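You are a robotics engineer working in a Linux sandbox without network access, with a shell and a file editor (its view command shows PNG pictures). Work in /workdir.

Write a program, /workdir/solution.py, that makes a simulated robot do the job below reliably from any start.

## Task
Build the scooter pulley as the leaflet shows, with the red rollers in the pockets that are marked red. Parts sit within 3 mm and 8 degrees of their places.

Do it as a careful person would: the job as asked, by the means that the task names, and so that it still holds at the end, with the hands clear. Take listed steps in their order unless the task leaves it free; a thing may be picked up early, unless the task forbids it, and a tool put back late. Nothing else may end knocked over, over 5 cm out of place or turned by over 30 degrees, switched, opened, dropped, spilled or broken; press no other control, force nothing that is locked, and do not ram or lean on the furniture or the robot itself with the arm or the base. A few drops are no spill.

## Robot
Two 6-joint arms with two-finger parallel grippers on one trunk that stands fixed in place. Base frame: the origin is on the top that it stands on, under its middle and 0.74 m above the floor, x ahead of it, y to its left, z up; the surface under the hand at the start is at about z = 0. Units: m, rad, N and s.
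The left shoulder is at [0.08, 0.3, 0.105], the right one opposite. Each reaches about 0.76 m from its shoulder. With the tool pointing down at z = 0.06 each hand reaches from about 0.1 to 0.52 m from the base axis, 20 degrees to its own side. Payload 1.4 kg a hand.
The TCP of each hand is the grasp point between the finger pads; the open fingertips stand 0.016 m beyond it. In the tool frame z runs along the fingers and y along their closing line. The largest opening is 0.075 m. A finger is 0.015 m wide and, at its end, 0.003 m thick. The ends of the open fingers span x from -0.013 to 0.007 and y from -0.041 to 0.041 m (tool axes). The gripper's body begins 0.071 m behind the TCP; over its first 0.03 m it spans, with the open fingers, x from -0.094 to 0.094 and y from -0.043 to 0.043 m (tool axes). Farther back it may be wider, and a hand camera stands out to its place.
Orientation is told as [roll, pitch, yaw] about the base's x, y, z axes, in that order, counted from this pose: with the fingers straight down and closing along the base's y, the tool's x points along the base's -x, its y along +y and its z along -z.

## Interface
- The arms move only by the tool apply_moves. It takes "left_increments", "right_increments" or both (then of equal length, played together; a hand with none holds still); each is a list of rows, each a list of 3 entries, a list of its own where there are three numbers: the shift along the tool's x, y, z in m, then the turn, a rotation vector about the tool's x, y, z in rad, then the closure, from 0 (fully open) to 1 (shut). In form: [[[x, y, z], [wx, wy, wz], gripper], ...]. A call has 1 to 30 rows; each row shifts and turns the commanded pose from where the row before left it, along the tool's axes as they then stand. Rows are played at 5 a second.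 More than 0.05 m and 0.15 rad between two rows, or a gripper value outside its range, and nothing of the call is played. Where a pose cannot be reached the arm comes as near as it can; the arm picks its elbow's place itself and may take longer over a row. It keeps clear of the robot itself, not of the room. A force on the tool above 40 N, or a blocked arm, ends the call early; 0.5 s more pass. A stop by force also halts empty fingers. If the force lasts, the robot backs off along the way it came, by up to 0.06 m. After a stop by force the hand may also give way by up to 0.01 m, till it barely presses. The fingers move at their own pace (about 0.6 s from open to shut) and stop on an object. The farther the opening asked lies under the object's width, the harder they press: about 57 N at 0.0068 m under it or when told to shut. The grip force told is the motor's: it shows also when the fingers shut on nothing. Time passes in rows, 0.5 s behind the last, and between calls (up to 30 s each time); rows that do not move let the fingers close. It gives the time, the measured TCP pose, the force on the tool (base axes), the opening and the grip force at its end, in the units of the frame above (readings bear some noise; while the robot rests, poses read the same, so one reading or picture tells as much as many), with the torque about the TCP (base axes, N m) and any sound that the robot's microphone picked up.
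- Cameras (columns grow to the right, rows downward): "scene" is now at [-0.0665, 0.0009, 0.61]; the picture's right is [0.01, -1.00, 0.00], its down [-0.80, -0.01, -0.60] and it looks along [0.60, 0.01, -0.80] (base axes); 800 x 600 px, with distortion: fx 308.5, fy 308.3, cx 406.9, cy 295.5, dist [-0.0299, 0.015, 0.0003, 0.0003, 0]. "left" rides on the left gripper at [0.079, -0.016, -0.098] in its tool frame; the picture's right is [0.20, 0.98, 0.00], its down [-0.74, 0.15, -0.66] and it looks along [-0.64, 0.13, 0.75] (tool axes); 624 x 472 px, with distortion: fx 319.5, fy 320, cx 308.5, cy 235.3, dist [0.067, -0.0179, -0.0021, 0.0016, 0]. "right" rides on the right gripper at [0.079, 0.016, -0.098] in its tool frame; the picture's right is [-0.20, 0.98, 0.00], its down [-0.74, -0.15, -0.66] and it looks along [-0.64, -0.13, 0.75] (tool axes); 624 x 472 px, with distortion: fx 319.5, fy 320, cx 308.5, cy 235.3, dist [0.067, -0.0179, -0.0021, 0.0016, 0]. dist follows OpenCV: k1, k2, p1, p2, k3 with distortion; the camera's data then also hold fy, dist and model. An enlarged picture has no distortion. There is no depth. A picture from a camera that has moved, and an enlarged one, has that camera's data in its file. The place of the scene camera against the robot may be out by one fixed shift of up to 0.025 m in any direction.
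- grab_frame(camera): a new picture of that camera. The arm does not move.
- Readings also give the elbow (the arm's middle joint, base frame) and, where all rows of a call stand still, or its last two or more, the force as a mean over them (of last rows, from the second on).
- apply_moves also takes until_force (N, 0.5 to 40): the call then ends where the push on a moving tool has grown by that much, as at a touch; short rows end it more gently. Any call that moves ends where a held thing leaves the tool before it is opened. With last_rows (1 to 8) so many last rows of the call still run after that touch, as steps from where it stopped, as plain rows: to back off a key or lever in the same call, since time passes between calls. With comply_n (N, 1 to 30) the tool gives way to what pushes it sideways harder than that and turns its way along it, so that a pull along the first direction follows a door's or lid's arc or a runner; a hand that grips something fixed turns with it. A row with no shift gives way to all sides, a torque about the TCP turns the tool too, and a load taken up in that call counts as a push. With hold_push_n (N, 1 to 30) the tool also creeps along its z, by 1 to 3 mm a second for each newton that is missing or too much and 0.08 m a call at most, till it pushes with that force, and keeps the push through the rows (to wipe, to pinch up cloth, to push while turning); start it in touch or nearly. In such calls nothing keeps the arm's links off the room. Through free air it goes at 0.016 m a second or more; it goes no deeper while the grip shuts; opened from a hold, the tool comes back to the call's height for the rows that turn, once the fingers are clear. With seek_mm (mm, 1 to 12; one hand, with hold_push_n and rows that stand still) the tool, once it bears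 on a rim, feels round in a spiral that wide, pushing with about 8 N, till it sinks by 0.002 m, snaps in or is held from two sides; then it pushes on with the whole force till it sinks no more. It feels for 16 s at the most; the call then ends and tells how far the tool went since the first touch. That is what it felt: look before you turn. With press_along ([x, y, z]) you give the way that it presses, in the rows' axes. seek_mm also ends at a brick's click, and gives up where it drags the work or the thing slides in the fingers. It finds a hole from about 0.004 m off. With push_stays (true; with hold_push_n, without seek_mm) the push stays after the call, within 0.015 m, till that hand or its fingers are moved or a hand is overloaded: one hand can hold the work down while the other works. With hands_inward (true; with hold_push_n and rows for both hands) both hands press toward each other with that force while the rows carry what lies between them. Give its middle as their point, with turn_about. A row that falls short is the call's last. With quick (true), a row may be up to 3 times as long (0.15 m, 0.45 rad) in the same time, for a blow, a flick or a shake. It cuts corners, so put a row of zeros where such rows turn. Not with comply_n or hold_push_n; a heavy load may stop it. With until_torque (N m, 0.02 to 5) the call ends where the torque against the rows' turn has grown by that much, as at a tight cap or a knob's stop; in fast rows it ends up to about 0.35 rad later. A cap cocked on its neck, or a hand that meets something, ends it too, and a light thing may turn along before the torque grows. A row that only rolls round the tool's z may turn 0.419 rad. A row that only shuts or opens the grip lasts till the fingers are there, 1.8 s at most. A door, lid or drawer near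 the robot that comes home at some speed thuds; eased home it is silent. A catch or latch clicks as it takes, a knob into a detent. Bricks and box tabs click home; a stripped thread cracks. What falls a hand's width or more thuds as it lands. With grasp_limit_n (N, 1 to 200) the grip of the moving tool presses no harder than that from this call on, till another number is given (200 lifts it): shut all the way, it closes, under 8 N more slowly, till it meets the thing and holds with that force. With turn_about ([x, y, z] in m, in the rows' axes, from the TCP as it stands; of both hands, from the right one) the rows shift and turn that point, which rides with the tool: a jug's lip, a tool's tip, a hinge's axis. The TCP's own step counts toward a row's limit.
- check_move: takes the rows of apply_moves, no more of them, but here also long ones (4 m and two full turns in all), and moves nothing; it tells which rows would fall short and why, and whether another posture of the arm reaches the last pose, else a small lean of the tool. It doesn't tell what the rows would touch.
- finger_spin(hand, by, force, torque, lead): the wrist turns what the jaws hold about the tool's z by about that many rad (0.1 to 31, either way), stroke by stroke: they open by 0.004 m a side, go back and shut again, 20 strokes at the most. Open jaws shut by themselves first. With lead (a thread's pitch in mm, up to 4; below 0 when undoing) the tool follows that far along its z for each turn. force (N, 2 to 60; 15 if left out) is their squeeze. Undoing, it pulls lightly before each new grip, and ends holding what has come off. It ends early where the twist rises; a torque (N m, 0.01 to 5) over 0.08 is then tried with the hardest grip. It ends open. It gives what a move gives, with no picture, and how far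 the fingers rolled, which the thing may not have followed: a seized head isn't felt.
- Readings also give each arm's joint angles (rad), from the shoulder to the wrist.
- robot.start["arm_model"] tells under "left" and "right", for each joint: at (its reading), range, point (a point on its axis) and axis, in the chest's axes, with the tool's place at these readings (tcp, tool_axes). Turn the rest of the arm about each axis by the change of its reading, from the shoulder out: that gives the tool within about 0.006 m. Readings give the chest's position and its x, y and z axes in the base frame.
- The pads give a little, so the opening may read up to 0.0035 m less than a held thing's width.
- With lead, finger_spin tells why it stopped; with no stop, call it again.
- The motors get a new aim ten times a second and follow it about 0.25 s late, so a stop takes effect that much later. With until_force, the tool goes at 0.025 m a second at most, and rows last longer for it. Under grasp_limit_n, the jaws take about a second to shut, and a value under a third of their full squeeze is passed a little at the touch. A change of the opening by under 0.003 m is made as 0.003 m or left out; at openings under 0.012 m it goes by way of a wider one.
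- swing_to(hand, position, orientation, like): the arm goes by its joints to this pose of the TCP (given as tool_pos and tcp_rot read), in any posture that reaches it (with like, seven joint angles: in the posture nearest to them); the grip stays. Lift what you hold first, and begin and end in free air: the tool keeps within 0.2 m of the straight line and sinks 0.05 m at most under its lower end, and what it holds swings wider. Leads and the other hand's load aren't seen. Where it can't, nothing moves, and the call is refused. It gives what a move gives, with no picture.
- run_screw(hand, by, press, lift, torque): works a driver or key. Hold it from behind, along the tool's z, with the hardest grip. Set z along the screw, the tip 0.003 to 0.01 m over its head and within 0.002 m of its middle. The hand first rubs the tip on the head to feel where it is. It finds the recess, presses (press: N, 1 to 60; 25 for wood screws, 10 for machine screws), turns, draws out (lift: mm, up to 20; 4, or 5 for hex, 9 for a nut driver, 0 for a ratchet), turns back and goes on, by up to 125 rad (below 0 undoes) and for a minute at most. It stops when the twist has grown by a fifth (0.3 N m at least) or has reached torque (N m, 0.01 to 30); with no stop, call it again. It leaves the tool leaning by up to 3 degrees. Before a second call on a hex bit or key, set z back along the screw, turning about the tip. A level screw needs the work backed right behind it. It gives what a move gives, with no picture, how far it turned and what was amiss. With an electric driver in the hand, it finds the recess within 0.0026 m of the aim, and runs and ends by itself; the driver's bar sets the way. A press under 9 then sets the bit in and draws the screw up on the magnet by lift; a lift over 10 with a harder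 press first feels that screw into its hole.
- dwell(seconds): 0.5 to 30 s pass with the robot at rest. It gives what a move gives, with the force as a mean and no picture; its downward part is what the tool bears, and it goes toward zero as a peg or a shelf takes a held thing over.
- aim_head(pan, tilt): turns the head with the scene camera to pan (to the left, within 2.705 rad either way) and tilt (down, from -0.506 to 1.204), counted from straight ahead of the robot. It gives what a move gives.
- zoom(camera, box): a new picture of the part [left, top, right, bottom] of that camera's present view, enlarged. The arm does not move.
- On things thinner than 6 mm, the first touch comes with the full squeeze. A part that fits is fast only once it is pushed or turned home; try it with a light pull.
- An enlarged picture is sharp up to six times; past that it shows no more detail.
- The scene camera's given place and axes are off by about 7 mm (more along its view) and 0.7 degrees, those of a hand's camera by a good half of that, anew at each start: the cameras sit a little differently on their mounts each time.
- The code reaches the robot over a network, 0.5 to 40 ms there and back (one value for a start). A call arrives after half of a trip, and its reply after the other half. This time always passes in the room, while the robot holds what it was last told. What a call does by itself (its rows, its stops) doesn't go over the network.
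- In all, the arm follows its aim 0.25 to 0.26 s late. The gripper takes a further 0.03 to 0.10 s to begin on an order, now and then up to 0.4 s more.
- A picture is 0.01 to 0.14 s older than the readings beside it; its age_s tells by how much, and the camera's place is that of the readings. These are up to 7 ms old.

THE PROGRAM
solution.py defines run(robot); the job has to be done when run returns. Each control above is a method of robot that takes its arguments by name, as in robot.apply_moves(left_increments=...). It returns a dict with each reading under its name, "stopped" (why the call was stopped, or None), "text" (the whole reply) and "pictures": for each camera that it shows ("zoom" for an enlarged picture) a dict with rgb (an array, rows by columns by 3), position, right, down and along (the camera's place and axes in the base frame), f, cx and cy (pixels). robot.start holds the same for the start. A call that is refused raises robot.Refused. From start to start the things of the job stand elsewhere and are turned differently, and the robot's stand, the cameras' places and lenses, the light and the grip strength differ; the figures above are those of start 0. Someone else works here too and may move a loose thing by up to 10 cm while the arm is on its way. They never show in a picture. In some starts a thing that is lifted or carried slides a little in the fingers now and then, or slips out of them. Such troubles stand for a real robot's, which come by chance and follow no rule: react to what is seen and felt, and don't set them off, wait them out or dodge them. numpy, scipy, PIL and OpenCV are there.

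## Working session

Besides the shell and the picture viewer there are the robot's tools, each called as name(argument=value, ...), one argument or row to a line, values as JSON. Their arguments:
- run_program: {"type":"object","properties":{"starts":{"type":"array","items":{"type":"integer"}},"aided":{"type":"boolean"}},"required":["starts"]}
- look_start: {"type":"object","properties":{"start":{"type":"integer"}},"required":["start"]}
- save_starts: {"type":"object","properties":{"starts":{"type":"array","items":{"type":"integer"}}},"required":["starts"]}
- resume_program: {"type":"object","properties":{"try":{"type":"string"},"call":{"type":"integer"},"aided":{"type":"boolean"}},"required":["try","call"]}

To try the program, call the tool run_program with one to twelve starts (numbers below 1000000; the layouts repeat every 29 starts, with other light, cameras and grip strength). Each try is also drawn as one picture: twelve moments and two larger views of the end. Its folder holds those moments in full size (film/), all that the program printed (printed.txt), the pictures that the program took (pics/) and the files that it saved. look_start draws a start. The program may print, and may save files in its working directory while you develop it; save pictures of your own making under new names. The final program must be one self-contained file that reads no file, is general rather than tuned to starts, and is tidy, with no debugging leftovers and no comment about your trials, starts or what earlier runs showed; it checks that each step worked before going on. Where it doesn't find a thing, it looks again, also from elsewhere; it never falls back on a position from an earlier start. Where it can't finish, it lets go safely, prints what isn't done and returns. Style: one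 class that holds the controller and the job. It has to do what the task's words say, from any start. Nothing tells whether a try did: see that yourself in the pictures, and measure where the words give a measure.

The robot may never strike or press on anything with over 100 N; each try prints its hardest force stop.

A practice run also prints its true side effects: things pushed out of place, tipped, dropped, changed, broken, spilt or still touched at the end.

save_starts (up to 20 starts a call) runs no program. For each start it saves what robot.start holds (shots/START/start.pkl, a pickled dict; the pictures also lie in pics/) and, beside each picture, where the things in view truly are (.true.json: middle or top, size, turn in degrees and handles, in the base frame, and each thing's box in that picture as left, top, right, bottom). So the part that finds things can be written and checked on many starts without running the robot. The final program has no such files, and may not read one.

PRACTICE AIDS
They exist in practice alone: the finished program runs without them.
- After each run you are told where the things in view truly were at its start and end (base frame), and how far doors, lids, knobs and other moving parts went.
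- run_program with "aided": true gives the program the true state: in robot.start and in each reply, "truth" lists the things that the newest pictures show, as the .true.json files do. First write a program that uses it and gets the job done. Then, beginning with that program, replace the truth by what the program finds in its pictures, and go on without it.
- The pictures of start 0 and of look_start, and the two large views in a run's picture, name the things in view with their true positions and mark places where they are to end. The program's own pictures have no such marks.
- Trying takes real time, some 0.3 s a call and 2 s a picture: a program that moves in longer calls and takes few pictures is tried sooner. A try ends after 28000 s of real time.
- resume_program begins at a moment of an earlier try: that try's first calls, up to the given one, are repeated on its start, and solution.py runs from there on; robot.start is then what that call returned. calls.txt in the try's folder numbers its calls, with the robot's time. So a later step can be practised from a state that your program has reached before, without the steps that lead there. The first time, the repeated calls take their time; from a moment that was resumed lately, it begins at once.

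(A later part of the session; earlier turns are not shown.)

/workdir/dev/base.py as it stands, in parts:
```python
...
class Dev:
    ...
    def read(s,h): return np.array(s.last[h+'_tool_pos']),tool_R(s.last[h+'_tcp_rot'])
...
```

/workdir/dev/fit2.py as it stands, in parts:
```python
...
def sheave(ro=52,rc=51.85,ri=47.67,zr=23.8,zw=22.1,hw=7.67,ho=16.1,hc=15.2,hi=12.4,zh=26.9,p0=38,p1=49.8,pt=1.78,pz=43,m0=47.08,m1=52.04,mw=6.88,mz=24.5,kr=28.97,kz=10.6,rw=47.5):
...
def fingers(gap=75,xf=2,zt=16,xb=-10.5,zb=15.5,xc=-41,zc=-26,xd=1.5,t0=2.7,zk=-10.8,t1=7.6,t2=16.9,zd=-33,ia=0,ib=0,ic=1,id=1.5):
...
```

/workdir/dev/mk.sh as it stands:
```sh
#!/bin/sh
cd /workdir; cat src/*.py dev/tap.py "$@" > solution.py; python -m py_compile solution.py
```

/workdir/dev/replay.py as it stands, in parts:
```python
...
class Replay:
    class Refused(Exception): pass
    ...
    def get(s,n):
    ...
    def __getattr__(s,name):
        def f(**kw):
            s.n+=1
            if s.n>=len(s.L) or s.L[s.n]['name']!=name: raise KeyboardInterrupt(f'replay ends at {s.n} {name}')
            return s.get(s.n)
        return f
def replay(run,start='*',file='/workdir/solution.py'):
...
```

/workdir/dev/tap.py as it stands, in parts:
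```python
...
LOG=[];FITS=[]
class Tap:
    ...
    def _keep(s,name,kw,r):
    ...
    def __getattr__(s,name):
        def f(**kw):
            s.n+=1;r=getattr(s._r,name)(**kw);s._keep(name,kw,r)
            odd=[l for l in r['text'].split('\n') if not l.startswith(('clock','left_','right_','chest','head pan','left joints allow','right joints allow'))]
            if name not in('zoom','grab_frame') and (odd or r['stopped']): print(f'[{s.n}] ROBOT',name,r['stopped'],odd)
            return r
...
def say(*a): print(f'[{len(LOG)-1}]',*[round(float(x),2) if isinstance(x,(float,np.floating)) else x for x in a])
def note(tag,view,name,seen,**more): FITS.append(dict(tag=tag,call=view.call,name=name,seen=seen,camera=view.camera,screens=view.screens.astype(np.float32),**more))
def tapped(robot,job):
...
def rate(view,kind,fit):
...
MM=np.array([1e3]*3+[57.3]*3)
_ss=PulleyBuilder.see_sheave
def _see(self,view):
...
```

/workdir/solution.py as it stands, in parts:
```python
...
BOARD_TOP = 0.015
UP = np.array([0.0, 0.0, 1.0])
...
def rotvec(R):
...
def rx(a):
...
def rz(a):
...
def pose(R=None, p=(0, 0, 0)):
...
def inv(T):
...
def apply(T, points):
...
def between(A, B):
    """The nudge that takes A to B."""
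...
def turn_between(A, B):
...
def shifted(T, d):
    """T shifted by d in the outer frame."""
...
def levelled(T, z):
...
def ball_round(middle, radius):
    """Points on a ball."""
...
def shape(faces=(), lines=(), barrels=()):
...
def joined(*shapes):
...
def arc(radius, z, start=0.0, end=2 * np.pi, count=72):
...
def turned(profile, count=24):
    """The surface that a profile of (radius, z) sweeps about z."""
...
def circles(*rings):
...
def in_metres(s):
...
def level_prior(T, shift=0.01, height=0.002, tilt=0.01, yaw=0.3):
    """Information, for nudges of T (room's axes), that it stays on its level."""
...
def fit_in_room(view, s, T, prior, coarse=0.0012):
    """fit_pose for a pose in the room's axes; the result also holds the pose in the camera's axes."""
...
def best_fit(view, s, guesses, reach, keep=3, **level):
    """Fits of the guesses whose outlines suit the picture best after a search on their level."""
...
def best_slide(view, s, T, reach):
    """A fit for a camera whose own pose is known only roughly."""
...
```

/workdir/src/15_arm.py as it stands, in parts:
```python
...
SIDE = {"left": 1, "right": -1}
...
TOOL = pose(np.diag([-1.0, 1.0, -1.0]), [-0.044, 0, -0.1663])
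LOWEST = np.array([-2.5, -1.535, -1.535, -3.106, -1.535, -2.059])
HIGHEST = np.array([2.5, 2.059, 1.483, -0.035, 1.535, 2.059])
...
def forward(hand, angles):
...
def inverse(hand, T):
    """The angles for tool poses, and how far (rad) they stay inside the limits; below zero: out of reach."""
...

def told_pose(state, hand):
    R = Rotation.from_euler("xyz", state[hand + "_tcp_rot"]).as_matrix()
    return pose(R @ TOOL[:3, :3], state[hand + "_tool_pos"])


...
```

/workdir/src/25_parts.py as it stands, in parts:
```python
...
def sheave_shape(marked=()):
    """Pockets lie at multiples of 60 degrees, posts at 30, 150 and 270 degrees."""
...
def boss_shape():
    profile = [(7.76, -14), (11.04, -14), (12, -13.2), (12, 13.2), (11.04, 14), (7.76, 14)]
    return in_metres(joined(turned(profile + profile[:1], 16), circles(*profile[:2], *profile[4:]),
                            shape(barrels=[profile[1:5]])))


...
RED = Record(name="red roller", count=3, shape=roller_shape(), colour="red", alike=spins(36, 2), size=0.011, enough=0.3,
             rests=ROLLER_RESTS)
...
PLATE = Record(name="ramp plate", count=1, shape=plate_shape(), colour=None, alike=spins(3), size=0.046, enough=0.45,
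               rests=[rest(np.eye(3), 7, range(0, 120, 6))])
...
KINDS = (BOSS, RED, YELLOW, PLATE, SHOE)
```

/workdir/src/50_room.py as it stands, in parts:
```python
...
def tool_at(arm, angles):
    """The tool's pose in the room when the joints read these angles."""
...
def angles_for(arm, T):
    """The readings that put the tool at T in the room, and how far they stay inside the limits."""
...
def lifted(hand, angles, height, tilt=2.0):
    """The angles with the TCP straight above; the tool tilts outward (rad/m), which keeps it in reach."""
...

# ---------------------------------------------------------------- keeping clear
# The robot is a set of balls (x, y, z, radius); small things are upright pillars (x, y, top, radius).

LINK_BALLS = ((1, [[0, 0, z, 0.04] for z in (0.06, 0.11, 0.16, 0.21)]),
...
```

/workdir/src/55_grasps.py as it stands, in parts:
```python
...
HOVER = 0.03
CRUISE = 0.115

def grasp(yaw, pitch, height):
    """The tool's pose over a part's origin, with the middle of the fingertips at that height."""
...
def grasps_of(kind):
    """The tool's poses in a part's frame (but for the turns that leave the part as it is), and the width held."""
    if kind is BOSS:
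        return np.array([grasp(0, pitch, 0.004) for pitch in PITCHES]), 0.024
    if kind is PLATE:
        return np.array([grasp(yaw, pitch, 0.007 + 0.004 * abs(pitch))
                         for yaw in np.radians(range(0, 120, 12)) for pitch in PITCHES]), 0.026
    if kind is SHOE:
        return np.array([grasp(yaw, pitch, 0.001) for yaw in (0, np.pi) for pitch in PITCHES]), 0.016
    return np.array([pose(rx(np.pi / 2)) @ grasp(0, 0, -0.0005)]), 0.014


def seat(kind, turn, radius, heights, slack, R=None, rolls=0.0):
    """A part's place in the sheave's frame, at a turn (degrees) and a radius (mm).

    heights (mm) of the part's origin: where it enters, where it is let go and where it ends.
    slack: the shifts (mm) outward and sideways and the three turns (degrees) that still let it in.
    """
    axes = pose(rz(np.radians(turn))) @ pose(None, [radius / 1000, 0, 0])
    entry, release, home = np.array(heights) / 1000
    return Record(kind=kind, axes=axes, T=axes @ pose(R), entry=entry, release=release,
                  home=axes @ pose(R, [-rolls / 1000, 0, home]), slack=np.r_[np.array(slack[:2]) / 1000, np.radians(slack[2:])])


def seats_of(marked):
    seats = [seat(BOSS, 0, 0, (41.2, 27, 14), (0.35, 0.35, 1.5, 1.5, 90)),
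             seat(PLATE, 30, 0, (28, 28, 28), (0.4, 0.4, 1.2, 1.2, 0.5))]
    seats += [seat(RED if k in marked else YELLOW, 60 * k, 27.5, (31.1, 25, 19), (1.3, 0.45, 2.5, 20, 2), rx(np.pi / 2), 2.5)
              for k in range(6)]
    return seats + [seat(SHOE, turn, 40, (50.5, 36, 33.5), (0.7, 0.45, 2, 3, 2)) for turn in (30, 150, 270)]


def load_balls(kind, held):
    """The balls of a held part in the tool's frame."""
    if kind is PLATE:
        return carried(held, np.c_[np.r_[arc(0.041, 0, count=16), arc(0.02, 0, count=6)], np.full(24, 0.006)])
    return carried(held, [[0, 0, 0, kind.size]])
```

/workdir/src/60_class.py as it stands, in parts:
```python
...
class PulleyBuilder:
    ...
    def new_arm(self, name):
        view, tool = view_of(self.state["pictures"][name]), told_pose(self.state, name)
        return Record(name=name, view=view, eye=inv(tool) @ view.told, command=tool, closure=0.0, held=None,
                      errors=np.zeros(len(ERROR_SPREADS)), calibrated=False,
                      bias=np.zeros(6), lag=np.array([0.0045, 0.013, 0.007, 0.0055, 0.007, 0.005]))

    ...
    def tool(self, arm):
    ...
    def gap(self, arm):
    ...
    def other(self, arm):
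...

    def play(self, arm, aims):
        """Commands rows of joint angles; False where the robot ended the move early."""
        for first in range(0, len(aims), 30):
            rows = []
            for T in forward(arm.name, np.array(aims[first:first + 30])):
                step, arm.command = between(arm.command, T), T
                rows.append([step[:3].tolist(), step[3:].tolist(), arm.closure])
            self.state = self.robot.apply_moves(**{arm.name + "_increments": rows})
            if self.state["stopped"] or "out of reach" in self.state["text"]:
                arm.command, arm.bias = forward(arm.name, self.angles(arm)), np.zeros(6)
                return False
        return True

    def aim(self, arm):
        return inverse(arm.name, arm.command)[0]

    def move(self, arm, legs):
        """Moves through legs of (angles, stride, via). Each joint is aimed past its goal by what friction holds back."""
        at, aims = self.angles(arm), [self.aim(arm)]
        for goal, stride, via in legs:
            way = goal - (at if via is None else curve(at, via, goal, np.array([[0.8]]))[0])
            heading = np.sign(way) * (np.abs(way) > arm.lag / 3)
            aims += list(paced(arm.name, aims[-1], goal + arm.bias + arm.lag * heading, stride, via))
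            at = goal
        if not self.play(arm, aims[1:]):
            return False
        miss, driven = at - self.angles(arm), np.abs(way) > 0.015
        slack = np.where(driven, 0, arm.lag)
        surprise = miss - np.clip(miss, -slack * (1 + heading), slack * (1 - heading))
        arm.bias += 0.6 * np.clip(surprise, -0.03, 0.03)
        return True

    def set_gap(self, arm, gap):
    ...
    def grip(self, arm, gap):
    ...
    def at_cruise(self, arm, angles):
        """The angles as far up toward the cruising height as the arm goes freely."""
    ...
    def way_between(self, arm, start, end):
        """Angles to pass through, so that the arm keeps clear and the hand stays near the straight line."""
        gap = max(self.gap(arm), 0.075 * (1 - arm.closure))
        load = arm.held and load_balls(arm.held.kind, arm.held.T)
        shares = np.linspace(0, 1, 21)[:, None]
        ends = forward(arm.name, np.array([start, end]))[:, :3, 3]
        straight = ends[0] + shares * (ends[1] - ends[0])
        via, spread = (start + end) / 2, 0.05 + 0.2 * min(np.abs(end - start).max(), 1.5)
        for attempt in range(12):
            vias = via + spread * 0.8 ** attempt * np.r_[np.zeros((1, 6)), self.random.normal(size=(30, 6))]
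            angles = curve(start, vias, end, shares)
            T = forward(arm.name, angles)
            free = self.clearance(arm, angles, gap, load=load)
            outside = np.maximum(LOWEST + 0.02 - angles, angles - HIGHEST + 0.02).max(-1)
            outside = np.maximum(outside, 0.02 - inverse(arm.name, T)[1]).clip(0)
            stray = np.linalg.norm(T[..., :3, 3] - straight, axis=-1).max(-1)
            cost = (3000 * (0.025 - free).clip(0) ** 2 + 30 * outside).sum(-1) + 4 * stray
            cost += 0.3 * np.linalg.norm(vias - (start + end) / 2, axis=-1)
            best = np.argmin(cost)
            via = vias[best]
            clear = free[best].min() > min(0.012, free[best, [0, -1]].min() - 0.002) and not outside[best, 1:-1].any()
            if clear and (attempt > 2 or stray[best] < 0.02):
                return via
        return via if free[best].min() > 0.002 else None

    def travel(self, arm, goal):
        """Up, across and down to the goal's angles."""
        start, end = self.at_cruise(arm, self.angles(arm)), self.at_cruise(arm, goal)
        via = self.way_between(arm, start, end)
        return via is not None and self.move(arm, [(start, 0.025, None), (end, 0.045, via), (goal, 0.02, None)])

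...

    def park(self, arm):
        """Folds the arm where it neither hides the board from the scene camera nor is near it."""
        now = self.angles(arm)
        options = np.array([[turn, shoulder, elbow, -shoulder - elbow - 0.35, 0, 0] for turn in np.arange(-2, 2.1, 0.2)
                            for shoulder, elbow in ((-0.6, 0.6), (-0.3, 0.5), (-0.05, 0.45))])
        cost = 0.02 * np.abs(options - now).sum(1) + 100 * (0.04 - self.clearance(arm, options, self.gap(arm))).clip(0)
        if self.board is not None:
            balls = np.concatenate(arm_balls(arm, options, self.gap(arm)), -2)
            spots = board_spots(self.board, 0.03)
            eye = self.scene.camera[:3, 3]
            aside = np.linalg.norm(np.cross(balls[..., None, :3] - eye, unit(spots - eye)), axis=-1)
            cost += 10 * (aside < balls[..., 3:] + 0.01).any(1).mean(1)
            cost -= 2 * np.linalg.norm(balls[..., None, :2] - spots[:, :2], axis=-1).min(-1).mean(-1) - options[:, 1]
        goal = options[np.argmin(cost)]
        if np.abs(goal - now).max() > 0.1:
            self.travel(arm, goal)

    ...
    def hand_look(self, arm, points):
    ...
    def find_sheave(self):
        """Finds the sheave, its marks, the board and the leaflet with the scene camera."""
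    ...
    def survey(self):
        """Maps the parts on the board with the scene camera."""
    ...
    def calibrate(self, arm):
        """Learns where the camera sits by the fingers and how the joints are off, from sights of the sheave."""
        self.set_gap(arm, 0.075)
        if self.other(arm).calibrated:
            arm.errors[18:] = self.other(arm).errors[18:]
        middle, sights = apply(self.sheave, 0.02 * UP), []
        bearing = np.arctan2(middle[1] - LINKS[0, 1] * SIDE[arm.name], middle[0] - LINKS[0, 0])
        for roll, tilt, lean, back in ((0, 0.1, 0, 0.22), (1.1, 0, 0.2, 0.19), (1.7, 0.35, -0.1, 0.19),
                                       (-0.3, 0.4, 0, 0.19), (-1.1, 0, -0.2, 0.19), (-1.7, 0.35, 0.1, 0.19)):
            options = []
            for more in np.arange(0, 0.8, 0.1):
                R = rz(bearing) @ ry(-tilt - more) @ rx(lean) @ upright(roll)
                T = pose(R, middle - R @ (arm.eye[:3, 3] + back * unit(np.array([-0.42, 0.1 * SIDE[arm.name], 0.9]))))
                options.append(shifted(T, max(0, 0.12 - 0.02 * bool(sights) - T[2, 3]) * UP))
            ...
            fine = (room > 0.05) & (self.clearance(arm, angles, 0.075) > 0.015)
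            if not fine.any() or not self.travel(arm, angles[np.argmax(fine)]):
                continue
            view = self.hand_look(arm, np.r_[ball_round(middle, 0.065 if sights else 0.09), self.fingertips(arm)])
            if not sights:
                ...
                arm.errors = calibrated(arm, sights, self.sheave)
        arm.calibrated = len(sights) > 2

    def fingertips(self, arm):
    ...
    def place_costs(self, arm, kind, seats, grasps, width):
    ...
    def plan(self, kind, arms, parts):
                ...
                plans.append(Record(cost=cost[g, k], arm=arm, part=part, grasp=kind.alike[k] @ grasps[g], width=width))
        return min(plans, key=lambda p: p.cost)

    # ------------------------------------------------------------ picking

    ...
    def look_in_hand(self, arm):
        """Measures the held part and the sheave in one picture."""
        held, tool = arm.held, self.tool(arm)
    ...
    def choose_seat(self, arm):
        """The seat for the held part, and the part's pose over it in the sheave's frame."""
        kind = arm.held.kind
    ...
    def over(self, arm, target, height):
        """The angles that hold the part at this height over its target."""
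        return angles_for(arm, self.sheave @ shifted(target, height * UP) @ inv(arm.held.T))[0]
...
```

```bash
cd /workdir && cp -r src /tmp/src_012 && git init -q . 2>/dev/null; printf 'runs\nshots\npics\n__pycache__\nstart0\n*.pkl\n' > .gitignore; git add -A >/dev/null 2>&1; git -c user.name=a -c user.email=a@b commit -qm "state at run 012" 2>&1 | tail -1
python - <<'E'
import re
def sub(f,a,b,cnt=1):
    s=open(f).read();assert s.count(a)>=1,(f,a);open(f,'w').write(s.replace(a,b) if cnt==0 else s.replace(a,b,cnt))
sub('src/25_parts.py','''    profile = [(7.76, -14), (11.04, -14), (12, -13.2), (12, 13.2), (11.04, 14), (7.76, 14)]
    return in_metres(joined(turned(profile + profile[:1], 16), circles(*profile[:2], *profile[4:]),
                            shape(barrels=[profile[1:5]])))''','''    top = [(12, 12.8), (11.05, 14), (8.03, 14), (7.45, 13.4)]
    profile = [(r, -z) for r, z in top[::-1]] + top
    return in_metres(joined(turned(profile + profile[:1], 16), circles(*profile), shape(barrels=[profile[3:5]])))''')
sub('src/15_arm.py','''def told_pose(''','''def as_told(angles, hand):
    """Joint angles as the robot counts them."""
    q = angles * [-SIDE[hand], 1, 1, 1, SIDE[hand], SIDE[hand]] + np.array([0, 0, 1, 1, 1, 0]) * np.pi / 2
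    return np.insert(q, 2, 0.0).tolist()


def told_pose(''')
s=open('src/60_class.py').read()
a=s.index('    def play(');b=s.index('    def aim(')
s=s[:a]+'''    def play(self, arm, aims):
        """Commands rows of joint angles."""
        aims = np.clip(aims, LOWEST + 0.006, HIGHEST - 0.006)
        for first in range(0, len(aims), 30):
            rows = []
            for T in forward(arm.name, aims[first:first + 30]):
                step, arm.command = between(arm.command, T), T
                rows.append([step[:3].tolist(), step[3:].tolist(), arm.closure])
            self.state = self.robot.apply_moves(**{arm.name + "_increments": rows})
            if self.state["stopped"] or "out of reach" in self.state["text"]:
                arm.command, arm.bias, arm.adrift = forward(arm.name, self.angles(arm)), np.zeros(6), True
                raise RuntimeError(f"a move ended early: {self.state['stopped'] or 'out of reach'}")

    def settle(self, arm):
        """Rows add up small errors; a swing on the spot ties the robot's command to the one kept here."""
        angles = np.clip(self.angles(arm), LOWEST + 0.01, HIGHEST - 0.01)
        T = forward(arm.name, angles)
        turn = Rotation.from_matrix(T[:3, :3] @ TOOL[:3, :3].T).as_euler("xyz")
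        try:
            self.state = self.robot.swing_to(hand=arm.name, position=T[:3, 3].tolist(), orientation=turn.tolist(),
                                             like=as_told(angles, arm.name))
        except self.robot.Refused:
            if not arm.adrift:
                return
        arm.command, arm.bias, arm.adrift = T, np.zeros(6), False

'''+s[b:]
s=s.replace('''        if not self.play(arm, aims[1:]):
            return False
''','''        self.play(arm, aims[1:])
''').replace('''        arm.bias += 0.6 * np.clip(surprise, -0.03, 0.03)
        return True
''','''        arm.bias += learn * np.clip(surprise, -0.03, 0.03)
''').replace('def move(self, arm, legs):','def move(self, arm, legs, learn=0.6):').replace('calibrated=False,','calibrated=False, adrift=False,')
a=s.index('    def travel(');b=s.index('    def park(')
s=s[:a]+'''    def rise(self, arm):
        self.move(arm, [(self.at_cruise(arm, self.angles(arm)), 0.02, None)], learn=0)
        self.settle(arm)

    def travel(self, arm, goal):
        """Up, across and down to the goal's angles."""
        if arm.adrift:
            self.rise(arm)
        start, end = self.at_cruise(arm, self.angles(arm)), self.at_cruise(arm, goal)
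        via = self.way_between(arm, start, end)
        self.move(arm, [(start, 0.02, None), (end, 0.03 if arm.held else 0.045, via)], learn=0)
        self.settle(arm)
        if np.abs(goal - end).max() > 1e-4:
            self.move(arm, [(goal, 0.012, None)])

    def land(self, arm, goal, near=0.0012):
        """Comes down on the goal's angles from a little above, till the readings agree."""
        for _ in range(3):
            self.move(arm, [(raised(arm.name, goal, 0.013), 0.01, None), (goal, 0.006, None)])
            miss = (self.tool(arm) - tool_at(arm, goal))[:3, 3]
            if np.linalg.norm(miss * [1, 1, 0.5]) < near:
                break

'''+s[b:]
s=s.replace('''        return via if free[best].min() > 0.002 else None
''','''        if free[best].min() < min(0.002, free[best, 0] - 0.001):
            raise RuntimeError("there is no clear way for the arm")
        return via
''')
s=s.replace('''            if not fine.any() or not self.travel(arm, angles[np.argmax(fine)]):
                continue
''','''            if not fine.any():
                continue
            self.travel(arm, angles[np.argmax(fine)])
''').replace('''        arm.calibrated = len(sights) > 2
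''','''        if len(sights) < 3:
            raise RuntimeError("the hand's camera does not find the sheave")
        arm.calibrated = True
''')
a=s.index('    # ------------------------------------------------------------ picking')
s=s[:a]
open('src/60_class.py','w').write(s)
sub('src/50_room.py','''

# ---------------------------------------------------------------- keeping clear''','''

def raised(hand, angles, height):
    """The angles with the TCP straight above, and the tool tilted no more than the joints' limits ask."""
    options = np.array([lifted(hand, angles, height, tilt) for tilt in (0, 1, 2, 3)])
    return options[np.argmax(np.minimum(inverse(hand, forward(hand, options))[1], 0.02))]


# ---------------------------------------------------------------- keeping clear''')
s=open('src/55_grasps.py').read()
s=s.replace('CRUISE = 0.115','CRUISE = 0.11').replace("grasp(yaw, pitch, 0.001) for yaw","grasp(yaw, pitch, 0.0005 + 0.003 * abs(pitch)) for yaw")
s=s.replace("pose(rx(np.pi / 2)) @ grasp(0, 0, -0.0005)]","pose(rx(np.pi / 2)) @ shifted(grasp(0, 0, -0.0005), [0.001, 0, 0])]")
s=s.replace("(0.35, 0.35, 1.5, 1.5, 90)","(0.7, 0.7, 2, 2, 90)").replace("(1.3, 0.45, 2.5, 20, 2)","(2, 0.7, 3, 90, 3)").replace("(0.7, 0.45, 2, 3, 2)","(0.9, 0.7, 2.5, 3, 2.5)").replace("(50.5, 36, 33.5)","(50.5, 35, 33.5)")
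open('src/55_grasps.py','w').write(s)
E
cat > src/70_job.py <<'E'
    # ------------------------------------------------------------ picking

    def sight(self, arm, part):
        """Looks at a lying part with the hand's camera and corrects its pose."""
        view = self.hand_look(arm, ball_round(part.T[:3, 3], part.kind.size + 0.016))
        guesses = [pose(rz(yaw) @ part.T[:3, :3], part.T[:3, 3]) for yaw in (-0.15, 0, 0.15)]
        fits = [rate(view, part.kind, fit) for fit in best_fit(view, part.kind.shape, guesses, 0.014, keep=2, height=0.003)]
        fit = max(fits, key=lambda f: f.quality)
        if fit.quality < part.kind.enough:
            raise RuntimeError(f"the {part.kind.name} is no longer where it was seen")
        part.T = fit.T

    def pick(self, plan):
        arm, part = plan.arm, plan.part
        self.set_gap(arm, plan.width + 0.012)
        for _ in range(3):
            expected = part.T @ plan.grasp
            self.travel(arm, lifted(arm.name, angles_for(arm, expected)[0], HOVER))
            self.sight(arm, part)
            plan = self.plan(part.kind, [arm], [part])
            if (np.abs(between(expected, part.T @ plan.grasp)) < np.repeat([0.012, 0.3], 3)).all():
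                break
        else:
            raise RuntimeError(f"the pose of the {part.kind.name} is unclear")
        self.land(arm, angles_for(arm, part.T @ plan.grasp)[0])
        self.grip(arm, 0)
        taken = pose(plan.grasp[:3, :3].T, (inv(self.tool(arm)) @ part.T)[:3, 3] * [1, 0, 1])
        self.lying = [other for other in self.lying if other is not part]
        arm.held = Record(kind=part.kind, T=taken, taken=taken, width=plan.width, source=part.T)
        self.check_grip(arm)

    def holds(self, arm):
        return arm.held is not None and -0.004 < self.gap(arm) - arm.held.width < 0.002

    def check_grip(self, arm):
        if not self.holds(arm):
            raise RuntimeError(f"the fingers do not hold the {arm.held.kind.name}")

    def fetch(self, kind):
        """Picks up a part of this kind; gives the arm that holds it."""
        if not self.at_hand(kind):
            self.survey()
        if not self.at_hand(kind):
            self.sweep(kind)
        arm = self.plan(kind, self.arms, self.at_hand(kind)).arm
        self.engage(arm)
        self.pick(self.plan(kind, [arm], self.at_hand(kind)))
        return arm

    def at_hand(self, kind):
        return [part for part in self.lying if part.kind is kind]

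    def engage(self, arm):
        self.park(self.other(arm))
        if not arm.calibrated:
            self.calibrate(arm)

    def sweep(self, kind):
        raise RuntimeError(f"no {kind.name} is to be seen")

    # ------------------------------------------------------------ measuring at the sheave

    def see_load(self, arm, view):
        """Measures the held part, which may have slid or turned in the plane between the fingers."""
        held, flat = arm.held, pose(rx(np.pi / 2))
        view = Record(**{**vars(view), "camera": flat @ arm.eye})
        T, spreads = flat @ held.taken, dict(shift=0.0015, height=0.0004, tilt=0.012, yaw=0.04)
        guesses = [pose(rz(turn) @ T[:3, :3], T[:3, 3]) for turn in np.arange(-0.45, 0.46, 0.075)]
        fits = [fit_in_room(view, held.kind.shape, T, level_prior(T, **spreads))]
        fits += best_fit(view, held.kind.shape, [T] if held.kind.shape is RED.shape else guesses, 0.009, **spreads)
        kept, *others = [rate(view, held.kind, fit) for fit in fits]
        slid = max(others, key=lambda fit: fit.quality)
        if slid.quality > max(1.1 * kept.quality, held.kind.enough):
            held.taken, kept = inv(flat) @ slid.T, slid
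        held.T = inv(flat) @ kept.T
        return kept

    def see_sheave(self, view, covers=()):
        """Corrects the sheave's pose; the parts built in and the covers hide some of it."""
        whole = joined(self.sheave_shape, *[shape(apply(part.T, part.kind.shape.faces)) for part in [*self.built, *covers]])
        level = levelled(self.sheave, BOARD_TOP)
        fit, = best_fit(view, whole, [level], 0.007, tilt=0.01, yaw=0.05)
        if fit.share < 0.55:
            fit = max(fit, best_slide(view, whole, level, 0.02), key=lambda f: f.share)
        if fit.share < 0.4:
            raise RuntimeError("the sheave is no longer where it was seen")
        self.sheave = fit.T
        view.screens = np.r_[view.screens, apply(fit.seen, self.sheave_shape.faces)]
        return fit

    def look_in_hand(self, arm):
        """Measures the held part and the sheave in one picture."""
        self.check_grip(arm)
        held = arm.held
        load = ball_round(apply(self.tool(arm), held.T[:3, 3]), held.kind.size + 0.005)
        view = self.hand_look(arm, np.r_[apply(self.sheave, arc(0.054, 0.024, count=12)), load])
        seen = self.see_load(arm, view).seen
        view.screens = np.r_[view.screens, apply(seen, held.kind.shape.faces)]
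        self.see_sheave(view)

    def inspect(self, arm, place):
        """The pose, in the sheave's frame, of the part that was let go at this seat."""
        kind = place.kind
        view = self.hand_look(arm, apply(self.sheave, np.r_[arc(0.056, 0.02, count=12), arc(0.05, 0.045, count=12)]))
        self.see_sheave(view, [Record(kind=kind, T=place.home)])
        view.screens = np.concatenate([view.screens] + [apply(inv(view.camera) @ self.sheave @ part.T, part.kind.shape.faces)
                                                        for part in self.built])
        home, spreads = self.sheave @ place.home, dict(shift=0.001, height=0.001, tilt=0.03, yaw=0.05)
        guesses = [shifted(home, height * UP) for height in np.arange(0, place.entry - place.home[2, 3] + 0.003, 0.002)]
        fits = [fit_in_room(view, kind.shape, home, level_prior(home, **spreads))]
        seated, *others = [rate(view, kind, fit) for fit in fits + best_fit(view, kind.shape, guesses, 0.005, **spreads)]
        stray = max(others, key=lambda fit: fit.quality)
        fit = stray if stray.quality > 1.15 * seated.quality else seated
        if fit.quality < 0.8 * kind.enough:
            raise RuntimeError(f"the {kind.name} is not at its seat")
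        return inv(self.sheave) @ fit.T

    # ------------------------------------------------------------ placing

    def choose_seat(self, arm):
        """The seat for the held part, and the part's pose over it in the sheave's frame."""
        kind = arm.held.kind
        seats = [s for s in self.open_seats if s.kind is kind]
        cost = self.place_costs(arm, kind, seats, inv(arm.held.T)[None], arm.held.width)[0]
        j, k = np.unravel_index(np.argmin(cost), cost.shape)
        return (seats[j], seats[j].T @ kind.alike[k]) if cost[j, k] < np.inf else (None, None)

    def over(self, arm, target, height):
        """The angles that hold the part at this height over its target."""
        angles, room = angles_for(arm, self.sheave @ shifted(target, height * UP) @ inv(arm.held.T))
        if room < 0:
            raise RuntimeError(f"the {arm.held.kind.name} can't be brought to its seat as it is held")
        return angles

    def carried_pose(self, arm):
        """The held part's pose in the sheave's frame."""
        return inv(self.sheave) @ self.tool(arm) @ arm.held.T

    def lower(self, arm, place, target):
        """Sinks the part into its seat, with a few newtons at most; whether it went in."""
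        for beyond in (0, 0.003, 0.006):
            self.move(arm, [(self.over(arm, target, place.release - beyond), 0.005, None)], learn=0)
            if self.carried_pose(arm)[2, 3] < place.caught:
                return True
        return False

    def insert(self, arm, place, target):
        """Lines the held part up just over its seat till the picture agrees, and sinks it in."""
        self.travel(arm, raised(arm.name, self.over(arm, target, place.entry), 0.024 if place.kind is PLATE else 0.016))
        self.look_in_hand(arm)
        for attempt in range(12):
            self.land(arm, self.over(arm, target, place.entry + 0.002 * (place.kind is not PLATE)), 0.0009)
            self.look_in_hand(arm)
            miss = np.delete(off_seat(place, target, self.carried_pose(arm)), 2)
            if (np.abs(miss) < place.slack * (1 + attempt / 12)).all() and self.lower(arm, place, target):
                return
        raise RuntimeError(f"the {place.kind.name} does not go into its seat")

    def let_go(self, arm):
        self.grip(arm, self.gap(arm) + 0.006)
        arm.held = None
        self.move(arm, [(raised(arm.name, self.angles(arm), HOVER), 0.012, None)], learn=0)

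    def confirm(self, arm, place):
        """Counts the part as built in where it sits in its seat; else it is to be picked up again."""
        self.grip(arm, 0.06)
        T = self.inspect(arm, place)
        if seated(place, T):
            self.open_seats = [s for s in self.open_seats if s is not place]
            self.built.append(Record(kind=place.kind, T=T))
        else:
            self.lying.append(Record(kind=place.kind, T=self.sheave @ T))

    def set_down(self, arm):
        goal = angles_for(arm, arm.held.source @ inv(arm.held.T))[0]
        self.travel(arm, lifted(arm.name, goal, HOVER))
        self.land(arm, goal, 0.003)
        self.let_go(arm)

    # ------------------------------------------------------------ the job

    def advance(self, kind):
        arm = next((arm for arm in self.arms if arm.held), None) or self.fetch(kind)
        place, target = self.choose_seat(arm)
        if place is None:
            self.set_down(arm)
            return
        self.insert(arm, place, target)
        self.let_go(arm)
        self.confirm(arm, place)

    def recover(self):
        for arm in self.arms:
            if arm.held and not self.holds(arm):
                self.let_go(arm)
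        if not any(arm.held for arm in self.arms):
            self.survey()

    def fit_all(self, kind):
        trouble = None
        for _ in range(kind.count + 5):
            try:
                if trouble:
                    self.recover()
                trouble = None
                self.advance(kind)
            except (RuntimeError, self.robot.Refused) as setback:
                trouble = setback
                print("Setback:", setback)
            if not any(s.kind is kind for s in self.open_seats):
                return
        raise RuntimeError(trouble or f"the {kind.name} does not stay in its seat")

    def build(self):
        try:
            self.find_sheave()
            self.survey()
            for kind in KINDS:
                self.fit_all(kind)
            print("The pulley is built.")
        except (RuntimeError, self.robot.Refused) as trouble:
            print("Stopped:", trouble)
            print("Not done:", ", ".join(s.kind.name for s in self.open_seats))
        for arm in self.arms:
            if arm.held:
                self.set_down(arm)
            self.park(arm)


def run(robot):
    PulleyBuilder(robot).build()
E
python - <<'E'
s=open('/workdir/src/55_grasps.py').read()
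s=s.replace('''where it enters, where it is let go and where it ends.''','''where it enters, where the seat has caught it, where it is let go
    and where it ends.''').replace("entry, release, home = np","entry, caught, release, home = np").replace("entry=entry, release","entry=entry, caught=caught, release")
s=s.replace("(41.2, 27, 14)","(41.2, 34, 28, 14)").replace("(28, 28, 28)","(28, 29.5, 27.5, 28)").replace("(31.1, 25, 19)","(31.1, 28.6, 25.5, 19)").replace("(50.5, 35, 33.5)","(50.5, 36.3, 34.5, 33.5)")
s=s.replace('''def load_balls(''','''def off_seat(place, target, T):
    """Where a part at T (sheave's frame) is, and how it is turned from its target, in the seat's axes."""
    into = inv(place.axes)
    return np.r_[(into @ T)[:3, 3], into[:3, :3] @ rotvec(T[:3, :3] @ target[:3, :3].T)]


def seated(place, T):
    """Whether a part at T sits in its seat. The plate's notches have to leave room for the shoes."""
    if place.kind is PLATE:
        notches = arc(0.04, 0, count=3)
        miss = apply(T, notches) - apply(place.home, notches)
        return np.hypot(*miss[:, :2].T).max() < 0.0009 and np.abs(miss[:, 2]).max() < 0.0025
    turn = turn_between(T @ place.kind.alike, place.home).min()
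    return np.linalg.norm((T - place.home)[:3, 3]) < 0.0025 and turn < np.radians(9)


def load_balls(''')
open('/workdir/src/55_grasps.py','w').write(s)
s=open('/workdir/src/60_class.py').read()
s=s.replace('''        return min(plans, key=lambda p: p.cost)
''','''        best = min(plans, key=lambda p: p.cost)
        if best.cost == np.inf:
            raise RuntimeError(f"the {kind.name} is out of reach")
        return best
''')
open('/workdir/src/60_class.py','w').write(s)
s=open('/workdir/dev/tap.py').read()
s=s[:s.index('_ss=PulleyBuilder')]+'''
def after(name):
    def deco(g):
        f=getattr(PulleyBuilder,name)
        def w(self,*a,**k):
            r=f(self,*a,**k);g(self,r,*a,**k);return r
        setattr(PulleyBuilder,name,w)
    return deco
D=Record(place=None,target=None,q=0,sq=0)
def r1(x): return str((np.asarray(x)).round(1).tolist()).replace(' ','')
@after('see_sheave')
def _(b,f,view,*a): note('see',view,'sheave',f.seen,q=f.share,share=f.share);D.sq=f.share;D.view=view
@after('see_load')
def _(b,f,arm,view): note('load',view,arm.held.kind.name,f.seen,q=f.quality);D.q=f.quality
@after('pick')
def _(b,r,plan): D.t0=plan.arm.held.T;say('== picked',plan.part.kind.name,plan.arm.name,'cost',plan.cost,'gap',b.gap(plan.arm)*1e3,'at',r1(D.t0[:3,3]*1e3),'t',b.state['clock'])
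@after('choose_seat')
def _(b,r,arm): D.place,D.target=r
@after('look_in_hand')
def _(b,r,arm):
    T=arm.held.T;say('  miss',r1(off_seat(D.place,D.target,b.carried_pose(arm))*MM),'q',D.sq,D.q,'held',r1(np.r_[(T-D.t0)[:3,3],rotvec(T[:3,:3]@D.t0[:3,:3].T)]*MM),'SLID'*(arm.held.taken is not D.t0))
@after('lower')
def _(b,r,arm,place,target): say('  lower',r,r1(off_seat(place,target,b.carried_pose(arm))*MM),b.state[arm.name+'_contact_force'])
@after('inspect')
def _(b,T,arm,place):
    qs=[f['q'] for f in FITS if f['tag']=='rate' and f['call']==D.view.call]
    note('seat',D.view,place.kind.name,inv(D.view.camera)@b.sheave@T,q=max(qs));say('  seat',seated(place,T),r1(off_seat(place,place.home,T)*MM),D.sq,np.round(qs,2))
@after('survey')
def _(b,r): say('survey',' '.join(f'{p.kind.name[:3]}{p.quality:.2f}' for p in b.lying))
def run(robot): tapped(robot,lambda r:PulleyBuilder(r).build())
'''
s=s.replace('''            s.n+=1;r=getattr(s._r,name)(**kw);s._keep(name,kw,r)
''','''            s.n+=1
            try: r=getattr(s._r,name)(**kw)
            except s.Refused as e: print(f'[{s.n}] REFUSED',name,str(e)[:200]);LOG.append(dict(name=name,kw=kw,r=None));raise
            s._keep(name,kw,r)
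''').replace("screens=view.screens.astype(np.float32)","screens=view.screens.astype(np.float32)[:40 if tag=='rate' else None]")
open('/workdir/dev/tap.py','w').write(s)
s=open('/workdir/dev/replay.py').read()
s=s.replace("            return s.get(s.n)","            if s.L[s.n]['r'] is None: raise s.Refused('refused')\n            return s.get(s.n)")
open('/workdir/dev/replay.py','w').write(s)
E
cd /workdir; sh dev/mk.sh; wc -l solution.py
```

```text
bash: line 117: git: command not found
1627 solution.py
```

run_program(
  starts=[0],
  aided=true,
)

```text
start 0: the program ran to its end; ended at 471 s after 279 calls; force stops 0; side effects: none; picture: runs/013_start0/film.png
truly, at the start (base frame, m): red roller middle [0.206, 0.031, 0.024], turned -40.0 degrees; yellow roller middle [0.365, 0.224, 0.024], turned -40.0 degrees; red roller middle [0.171, -0.011, 0.024], turned -40.0 degrees; yellow roller middle [0.4, 0.267, 0.024], turned -40.0 degrees; red roller middle [0.136, -0.053, 0.024], turned -40.0 degrees; yellow roller middle [0.435, 0.309, 0.024], turned -40.0 degrees; pulley boss middle [0.476, 0.033, 0.029], turned 7.0 degrees; ramp plate middle [0.528, 0.232, 0.03], turned -130.0 degrees; guide shoe middle [0.201, -0.049, 0.023], turned 131.0 degrees; guide shoe middle [0.375, -0.1, 0.023], turned 52.0 degrees; guide shoe middle [0.222, -0.165, 0.023], turned 139.0 degrees; pulley sheave middle [0.336, 0.086, 0.037], turned -130.0 degrees; pulley board middle [0.351, 0.073, 0.015], turned -130.0 degrees; leaflet middle [0.548, -0.089, 0.133], turned -130.0 degrees
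truly, at the end (base frame, m): yellow roller middle [0.344, 0.061, 0.034], turned -70.0 degrees; yellow roller middle [0.352, 0.105, 0.034], turned 49.0 degrees; yellow roller middle [0.31, 0.091, 0.034], turned -10.0 degrees; pulley boss middle [0.336, 0.086, 0.029], turned 116.0 degrees; ramp plate middle [0.335, 0.086, 0.051], turned -131.0 degrees; guide shoe middle [0.305, 0.112, 0.049], turned 139.0 degrees; guide shoe middle [0.329, 0.048, 0.054], turned -100.0 degrees; guide shoe middle [0.222, -0.165, 0.023], turned 139.0 degrees
.0,0.1] 
[154]   miss [1.3,-0.2,32.1,0.0,-0.1,-0.0] q 0.74 0.47 held [-0.4,0.4,0.4,-0.1,0.0,0.1] 
[155]   lower True [1.0,0.9,26.2,0.3,-0.4,0.1] [1.1, -2.2, 4.3]
[159]   seat True [-1.6,0.0,19.2,1.6,-0.0,0.5] 0.72 [0.66 0.68 0.63 0.6 ]
Setback: the yellow roller is no longer where it was seen
[169] survey ram0.71 yel0.66 gui0.52 gui0.46 gui0.45
[176] == picked yellow roller left cost 0.54 gap 12.8 at [-3.5,-0.0,15.9] t 300.7
[181]   miss [-0.4,0.7,45.5,0.1,0.4,-0.1] q 0.76 0.45 held [-0.5,0.1,-0.2,0.1,0.0,0.2] 
[183]   miss [-0.5,-0.2,32.5,-0.0,0.1,-0.1] q 0.78 0.43 held [-0.5,0.1,-0.3,0.1,0.0,0.2] 
[184]   lower True [-0.6,-0.5,25.3,0.5,0.1,-0.1] [-0.3, 0.0, 0.1]
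[188]   seat True [-2.1,-0.0,19.2,0.5,0.0,-0.9] 0.68 [0.47 0.45 0.44 0.43]
[194] == picked ramp plate left cost 0.17 gap 25.2 at [-4.8,0.0,23.1] t 331.4
[198]   miss [0.4,3.3,50.1,0.3,-0.8,0.1] q 0.67 0.74 held [-0.9,0.0,-1.7,0.3,0.3,-0.0] 
[201]   miss [-0.4,0.5,27.5,0.3,0.4,0.1] q 0.72 0.68 held [-0.9,0.1,-1.7,0.1,0.2,-0.2] 
[205]   miss [-0.1,0.3,27.6,0.1,-0.2,-0.3] q 0.74 0.68 held [-0.8,0.1,-1.8,0.1,0.3,0.2] 
[206]   lower True [-0.2,0.4,27.8,0.2,0.1,-0.0] [0.8, -1.8, 1.4]
[210]   seat True [-0.1,0.5,27.0,0.2,-0.0,0.1] 0.69 [0.69 0.69 0.69]
[216] == picked guide shoe left cost 0.55 gap 14.9 at [-5.1,-0.0,15.2] t 367.5
[220]   miss [0.1,0.2,66.3,0.2,1.2,0.4] q 0.74 0.79 held [2.1,0.1,-0.9,0.4,-0.6,-0.4] 
[222]   miss [-0.5,-0.2,53.5,0.2,-0.1,0.2] q 0.77 0.77 held [2.1,0.1,-1.1,0.5,-0.4,-0.4] 
[223]   lower True [-0.4,0.3,34.4,0.0,-0.1,0.1] [-0.1, 0.0, 1.1]
[227]   seat True [-0.2,0.0,33.0,-1.3,0.6,1.0] 0.72 [0.73 0.7  0.66 0.69]
[234] == picked guide shoe left cost 0.58 gap 15.1 at [-4.1,-0.0,15.4] t 393.2
[238]   miss [0.3,-1.3,68.6,-0.1,-1.0,0.1] q 0.71 0.71 held [-0.5,0.2,-0.8,-0.0,-0.7,-0.2] 
[240]   miss [0.1,0.5,52.6,0.1,0.2,0.1] q 0.72 0.76 held [-0.0,0.1,-1.4,0.1,-0.3,-0.1] 
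[242]   lower True [0.1,-0.2,35.8,-0.2,0.2,0.1] [0.9, -0.8, 4.6]
[246]   seat True [0.5,0.4,35.9,-2.7,1.1,0.6] 0.71 [0.72 0.74 0.7  0.71]
Setback: the guide shoe is out of reach
[251] survey gui0.73
[263] == picked guide shoe left cost 3.65 gap 15.1 at [-5.2,-0.0,16.1] t 437.1
[267]   miss [-0.8,-0.1,63.7,-0.1,-0.4,-0.7] q 0.72 0.69 held [-0.7,0.2,0.8,-0.4,-0.2,-0.2] 
[271]   miss [-0.5,-0.2,52.0,-0.0,0.2,-0.1] q 0.72 0.71 held [-0.5,0.2,0.7,-0.5,0.1,-0.1] 
[272]   lower True [-0.2,0.2,36.1,0.1,-0.2,0.0] [-1.8, 0.6, 0.7]
[276]   seat True [0.3,0.4,35.9,1.0,-1.7,0.8] 0.75 [0.77 0.78 0.7  0.73]
The pulley is built.
```

```bash
cd /workdir && head -60 runs/013*/printed.txt; mkdir -p bak && cp -r src bak/src_013
```

```text
[9] survey ram0.71 red0.65 red0.63 red0.56 yel0.68 yel0.65 yel0.64 gui0.52 gui0.47 gui0.44 bos0.70
[40] == picked boss left cost 0.4 gap 22.7 at [-3.7,-0.0,20.2] t 78.7
[44]   miss [-1.4,-1.2,56.6,0.5,-0.7,0.3] q 0.78 0.75 held [-0.3,0.0,-1.6,-0.1,1.1,-0.0] 
[48]   miss [0.9,0.2,41.6,0.3,-0.5,0.1] q 0.77 0.75 held [-0.3,0.1,-1.6,-0.2,1.1,-0.0] 
[50]   miss [-0.2,-0.5,44.9,-0.1,0.3,0.1] q 0.77 0.75 held [-0.2,0.0,-1.6,0.0,1.1,-0.0] 
[51]   lower True [0.0,0.4,28.7,0.1,-0.0,0.0] [0.0, 0.8, 0.3]
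[55]   seat True [-0.2,-0.9,13.3,0.1,-0.3,-0.0] 0.72 [0.74 0.73 0.74 0.74]
[62] == picked red roller left cost 0.35 gap 13.0 at [-3.7,-0.0,13.6] t 116.4
[66]   miss [1.1,-3.3,47.0,-0.5,-0.2,-0.3] q 0.74 0.66 held [-0.3,0.3,-0.7,0.1,0.0,0.1] 
[69]   miss [-0.3,-0.4,33.4,-0.1,0.0,0.1] q 0.76 0.66 held [-0.5,0.4,-0.7,-0.0,0.0,0.0] 
[70]   lower True [0.4,-0.4,26.2,-0.3,0.0,-0.0] [-0.2, 0.4, 2.8]
[74]   seat True [-2.2,-0.1,19.2,0.0,-0.0,-1.5] 0.7 [0.66 0.62 0.61 0.61]
[80] == picked red roller left cost 0.61 gap 12.8 at [-3.2,-0.0,15.2] t 144.6
[84]   miss [0.0,-0.1,46.4,0.6,0.2,-0.0] q 0.74 0.8 held [0.6,0.1,-0.7,0.5,-0.0,-0.1] 
[88]   miss [1.7,-0.6,32.3,-0.2,-0.2,0.1] q 0.75 0.78 held [0.4,0.2,-0.3,0.2,0.0,0.1] 
[89]   lower True [0.2,0.9,25.8,0.2,-0.1,-0.1] [-0.3, -0.6, 0.8]
[93]   seat True [-2.0,-0.0,19.0,-1.5,0.0,-0.6] 0.7 [0.74 0.68 0.67 0.7 ]
[99] == picked red roller left cost 1.0 gap 13.0 at [-4.0,-0.0,13.4] t 172.9
[103]   miss [-0.6,-0.3,45.3,-0.3,0.1,-0.2] q 0.76 0.83 held [-0.6,0.5,0.3,0.2,0.0,0.1] 
[107]   miss [-1.2,-0.4,33.2,0.2,0.1,0.2] q 0.76 0.62 held [0.0,0.3,-1.0,0.1,0.0,-0.0] 
[108]   lower True [-0.5,1.2,26.7,0.1,0.2,-0.1] [-1.5, 0.9, 2.0]
[112]   seat True [-2.0,0.3,19.2,0.4,0.0,-0.8] 0.75 [0.69 0.7  0.71 0.69]
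[120] == picked yellow roller left cost 0.51 gap 13.0 at [-4.7,0.0,13.8] t 206.6
[124]   miss [-0.2,-0.7,47.9,0.2,0.2,0.1] q 0.74 0.43 held [-0.1,0.1,0.1,0.1,-0.0,-0.1] 
[128]   miss [-0.8,-0.2,33.6,-0.0,-0.1,0.2] q 0.75 0.41 held [0.1,0.1,-0.1,0.1,0.0,-0.1] 
[129]   lower True [1.0,0.3,25.4,0.0,-0.0,-0.0] [1.0, -1.2, 2.8]
[133]   seat True [-2.4,-0.6,17.8,1.0,-0.0,-1.3] 0.68 [0.5  0.46 0.44 0.42]
[139] == picked yellow roller left cost 0.51 gap 13.0 at [-4.0,0.0,13.3] t 235.2
[143]   miss [0.6,1.4,45.3,-0.1,0.1,-0.1] q 0.73 0.51 held [-0.8,0.5,1.1,-0.0,0.0,0.1] 
[147]   miss [0.1,-1.3,33.7,-0.0,-0.0,-0.4] q 0.74 0.5 held [-0.7,0.5,0.9,-0.1,0.0,0.2] 
[151]   miss [-0.3,-1.0,32.3,0.1,0.0,0.2] q 0.73 0.48 held [-0.0,0.3,-0.3,-0.1,0.0,0.1] 
[154]   miss [1.3,-0.2,32.1,0.0,-0.1,-0.0] q 0.74 0.47 held [-0.4,0.4,0.4,-0.1,0.0,0.1] 
[155]   lower True [1.0,0.9,26.2,0.3,-0.4,0.1] [1.1, -2.2, 4.3]
[159]   seat True [-1.6,0.0,19.2,1.6,-0.0,0.5] 0.72 [0.66 0.68 0.63 0.6 ]
Setback: the yellow roller is no longer where it was seen
[169] survey ram0.71 yel0.66 gui0.52 gui0.46 gui0.45
[176] == picked yellow roller left cost 0.54 gap 12.8 at [-3.5,-0.0,15.9] t 300.7
[181]   miss [-0.4,0.7,45.5,0.1,0.4,-0.1] q 0.76 0.45 held [-0.5,0.1,-0.2,0.1,0.0,0.2] 
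[183]   miss [-0.5,-0.2,32.5,-0.0,0.1,-0.1] q 0.78 0.43 held [-0.5,0.1,-0.3,0.1,0.0,0.2] 
[184]   lower True [-0.6,-0.5,25.3,0.5,0.1,-0.1] [-0.3, 0.0, 0.1]
[188]   seat True [-2.1,-0.0,19.2,0.5,0.0,-0.9] 0.68 [0.47 0.45 0.44 0.43]
[194] == picked ramp plate left cost 0.17 gap 25.2 at [-4.8,0.0,23.1] t 331.4
[198]   miss [0.4,3.3,50.1,0.3,-0.8,0.1] q 0.67 0.74 held [-0.9,0.0,-1.7,0.3,0.3,-0.0] 
[201]   miss [-0.4,0.5,27.5,0.3,0.4,0.1] q 0.72 0.68 held [-0.9,0.1,-1.7,0.1,0.2,-0.2] 
[205]   miss [-0.1,0.3,27.6,0.1,-0.2,-0.3] q 0.74 0.68 held [-0.8,0.1,-1.8,0.1,0.3,0.2] 
[206]   lower True [-0.2,0.4,27.8,0.2,0.1,-0.0] [0.8, -1.8, 1.4]
[210]   seat True [-0.1,0.5,27.0,0.2,-0.0,0.1] 0.69 [0.69 0.69 0.69]
[216] == picked guide shoe left cost 0.55 gap 14.9 at [-5.1,-0.0,15.2] t 367.5
[220]   miss [0.1,0.2,66.3,0.2,1.2,0.4] q 0.74 0.79 held [2.1,0.1,-0.9,0.4,-0.6,-0.4] 
[222]   miss [-0.5,-0.2,53.5,0.2,-0.1,0.2] q 0.77 0.77 held [2.1,0.1,-1.1,0.5,-0.4,-0.4] 
[223]   lower True [-0.4,0.3,34.4,0.0,-0.1,0.1] [-0.1, 0.0, 1.1]
[227]   seat True [-0.2,0.0,33.0,-1.3,0.6,1.0] 0.72 [0.73 0.7  0.66 0.69]
[234] == picked guide shoe left cost 0.58 gap 15.1 at [-4.1,-0.0,15.4] t 393.2
[238]   miss [0.3,-1.3,68.6,-0.1,-1.0,0.1] q 0.71 0.71 held [-0.5,0.2,-0.8,-0.0,-0.7,-0.2] 
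[240]   miss [0.1,0.5,52.6,0.1,0.2,0.1] q 0.72 0.76 held [-0.0,0.1,-1.4,0.1,-0.3,-0.1] 
[242]   lower True [0.1,-0.2,35.8,-0.2,0.2,0.1] [0.9, -0.8, 4.6]
[246]   seat True [0.5,0.4,35.9,-2.7,1.1,0.6] 0.71 [0.72 0.74 0.7  0.71]
Setback: the guide shoe is out of reach
[251] survey gui0.73
[263] == picked guide shoe left cost 3.65 gap 15.1 at [-5.2,-0.0,16.1] t 437.1
```

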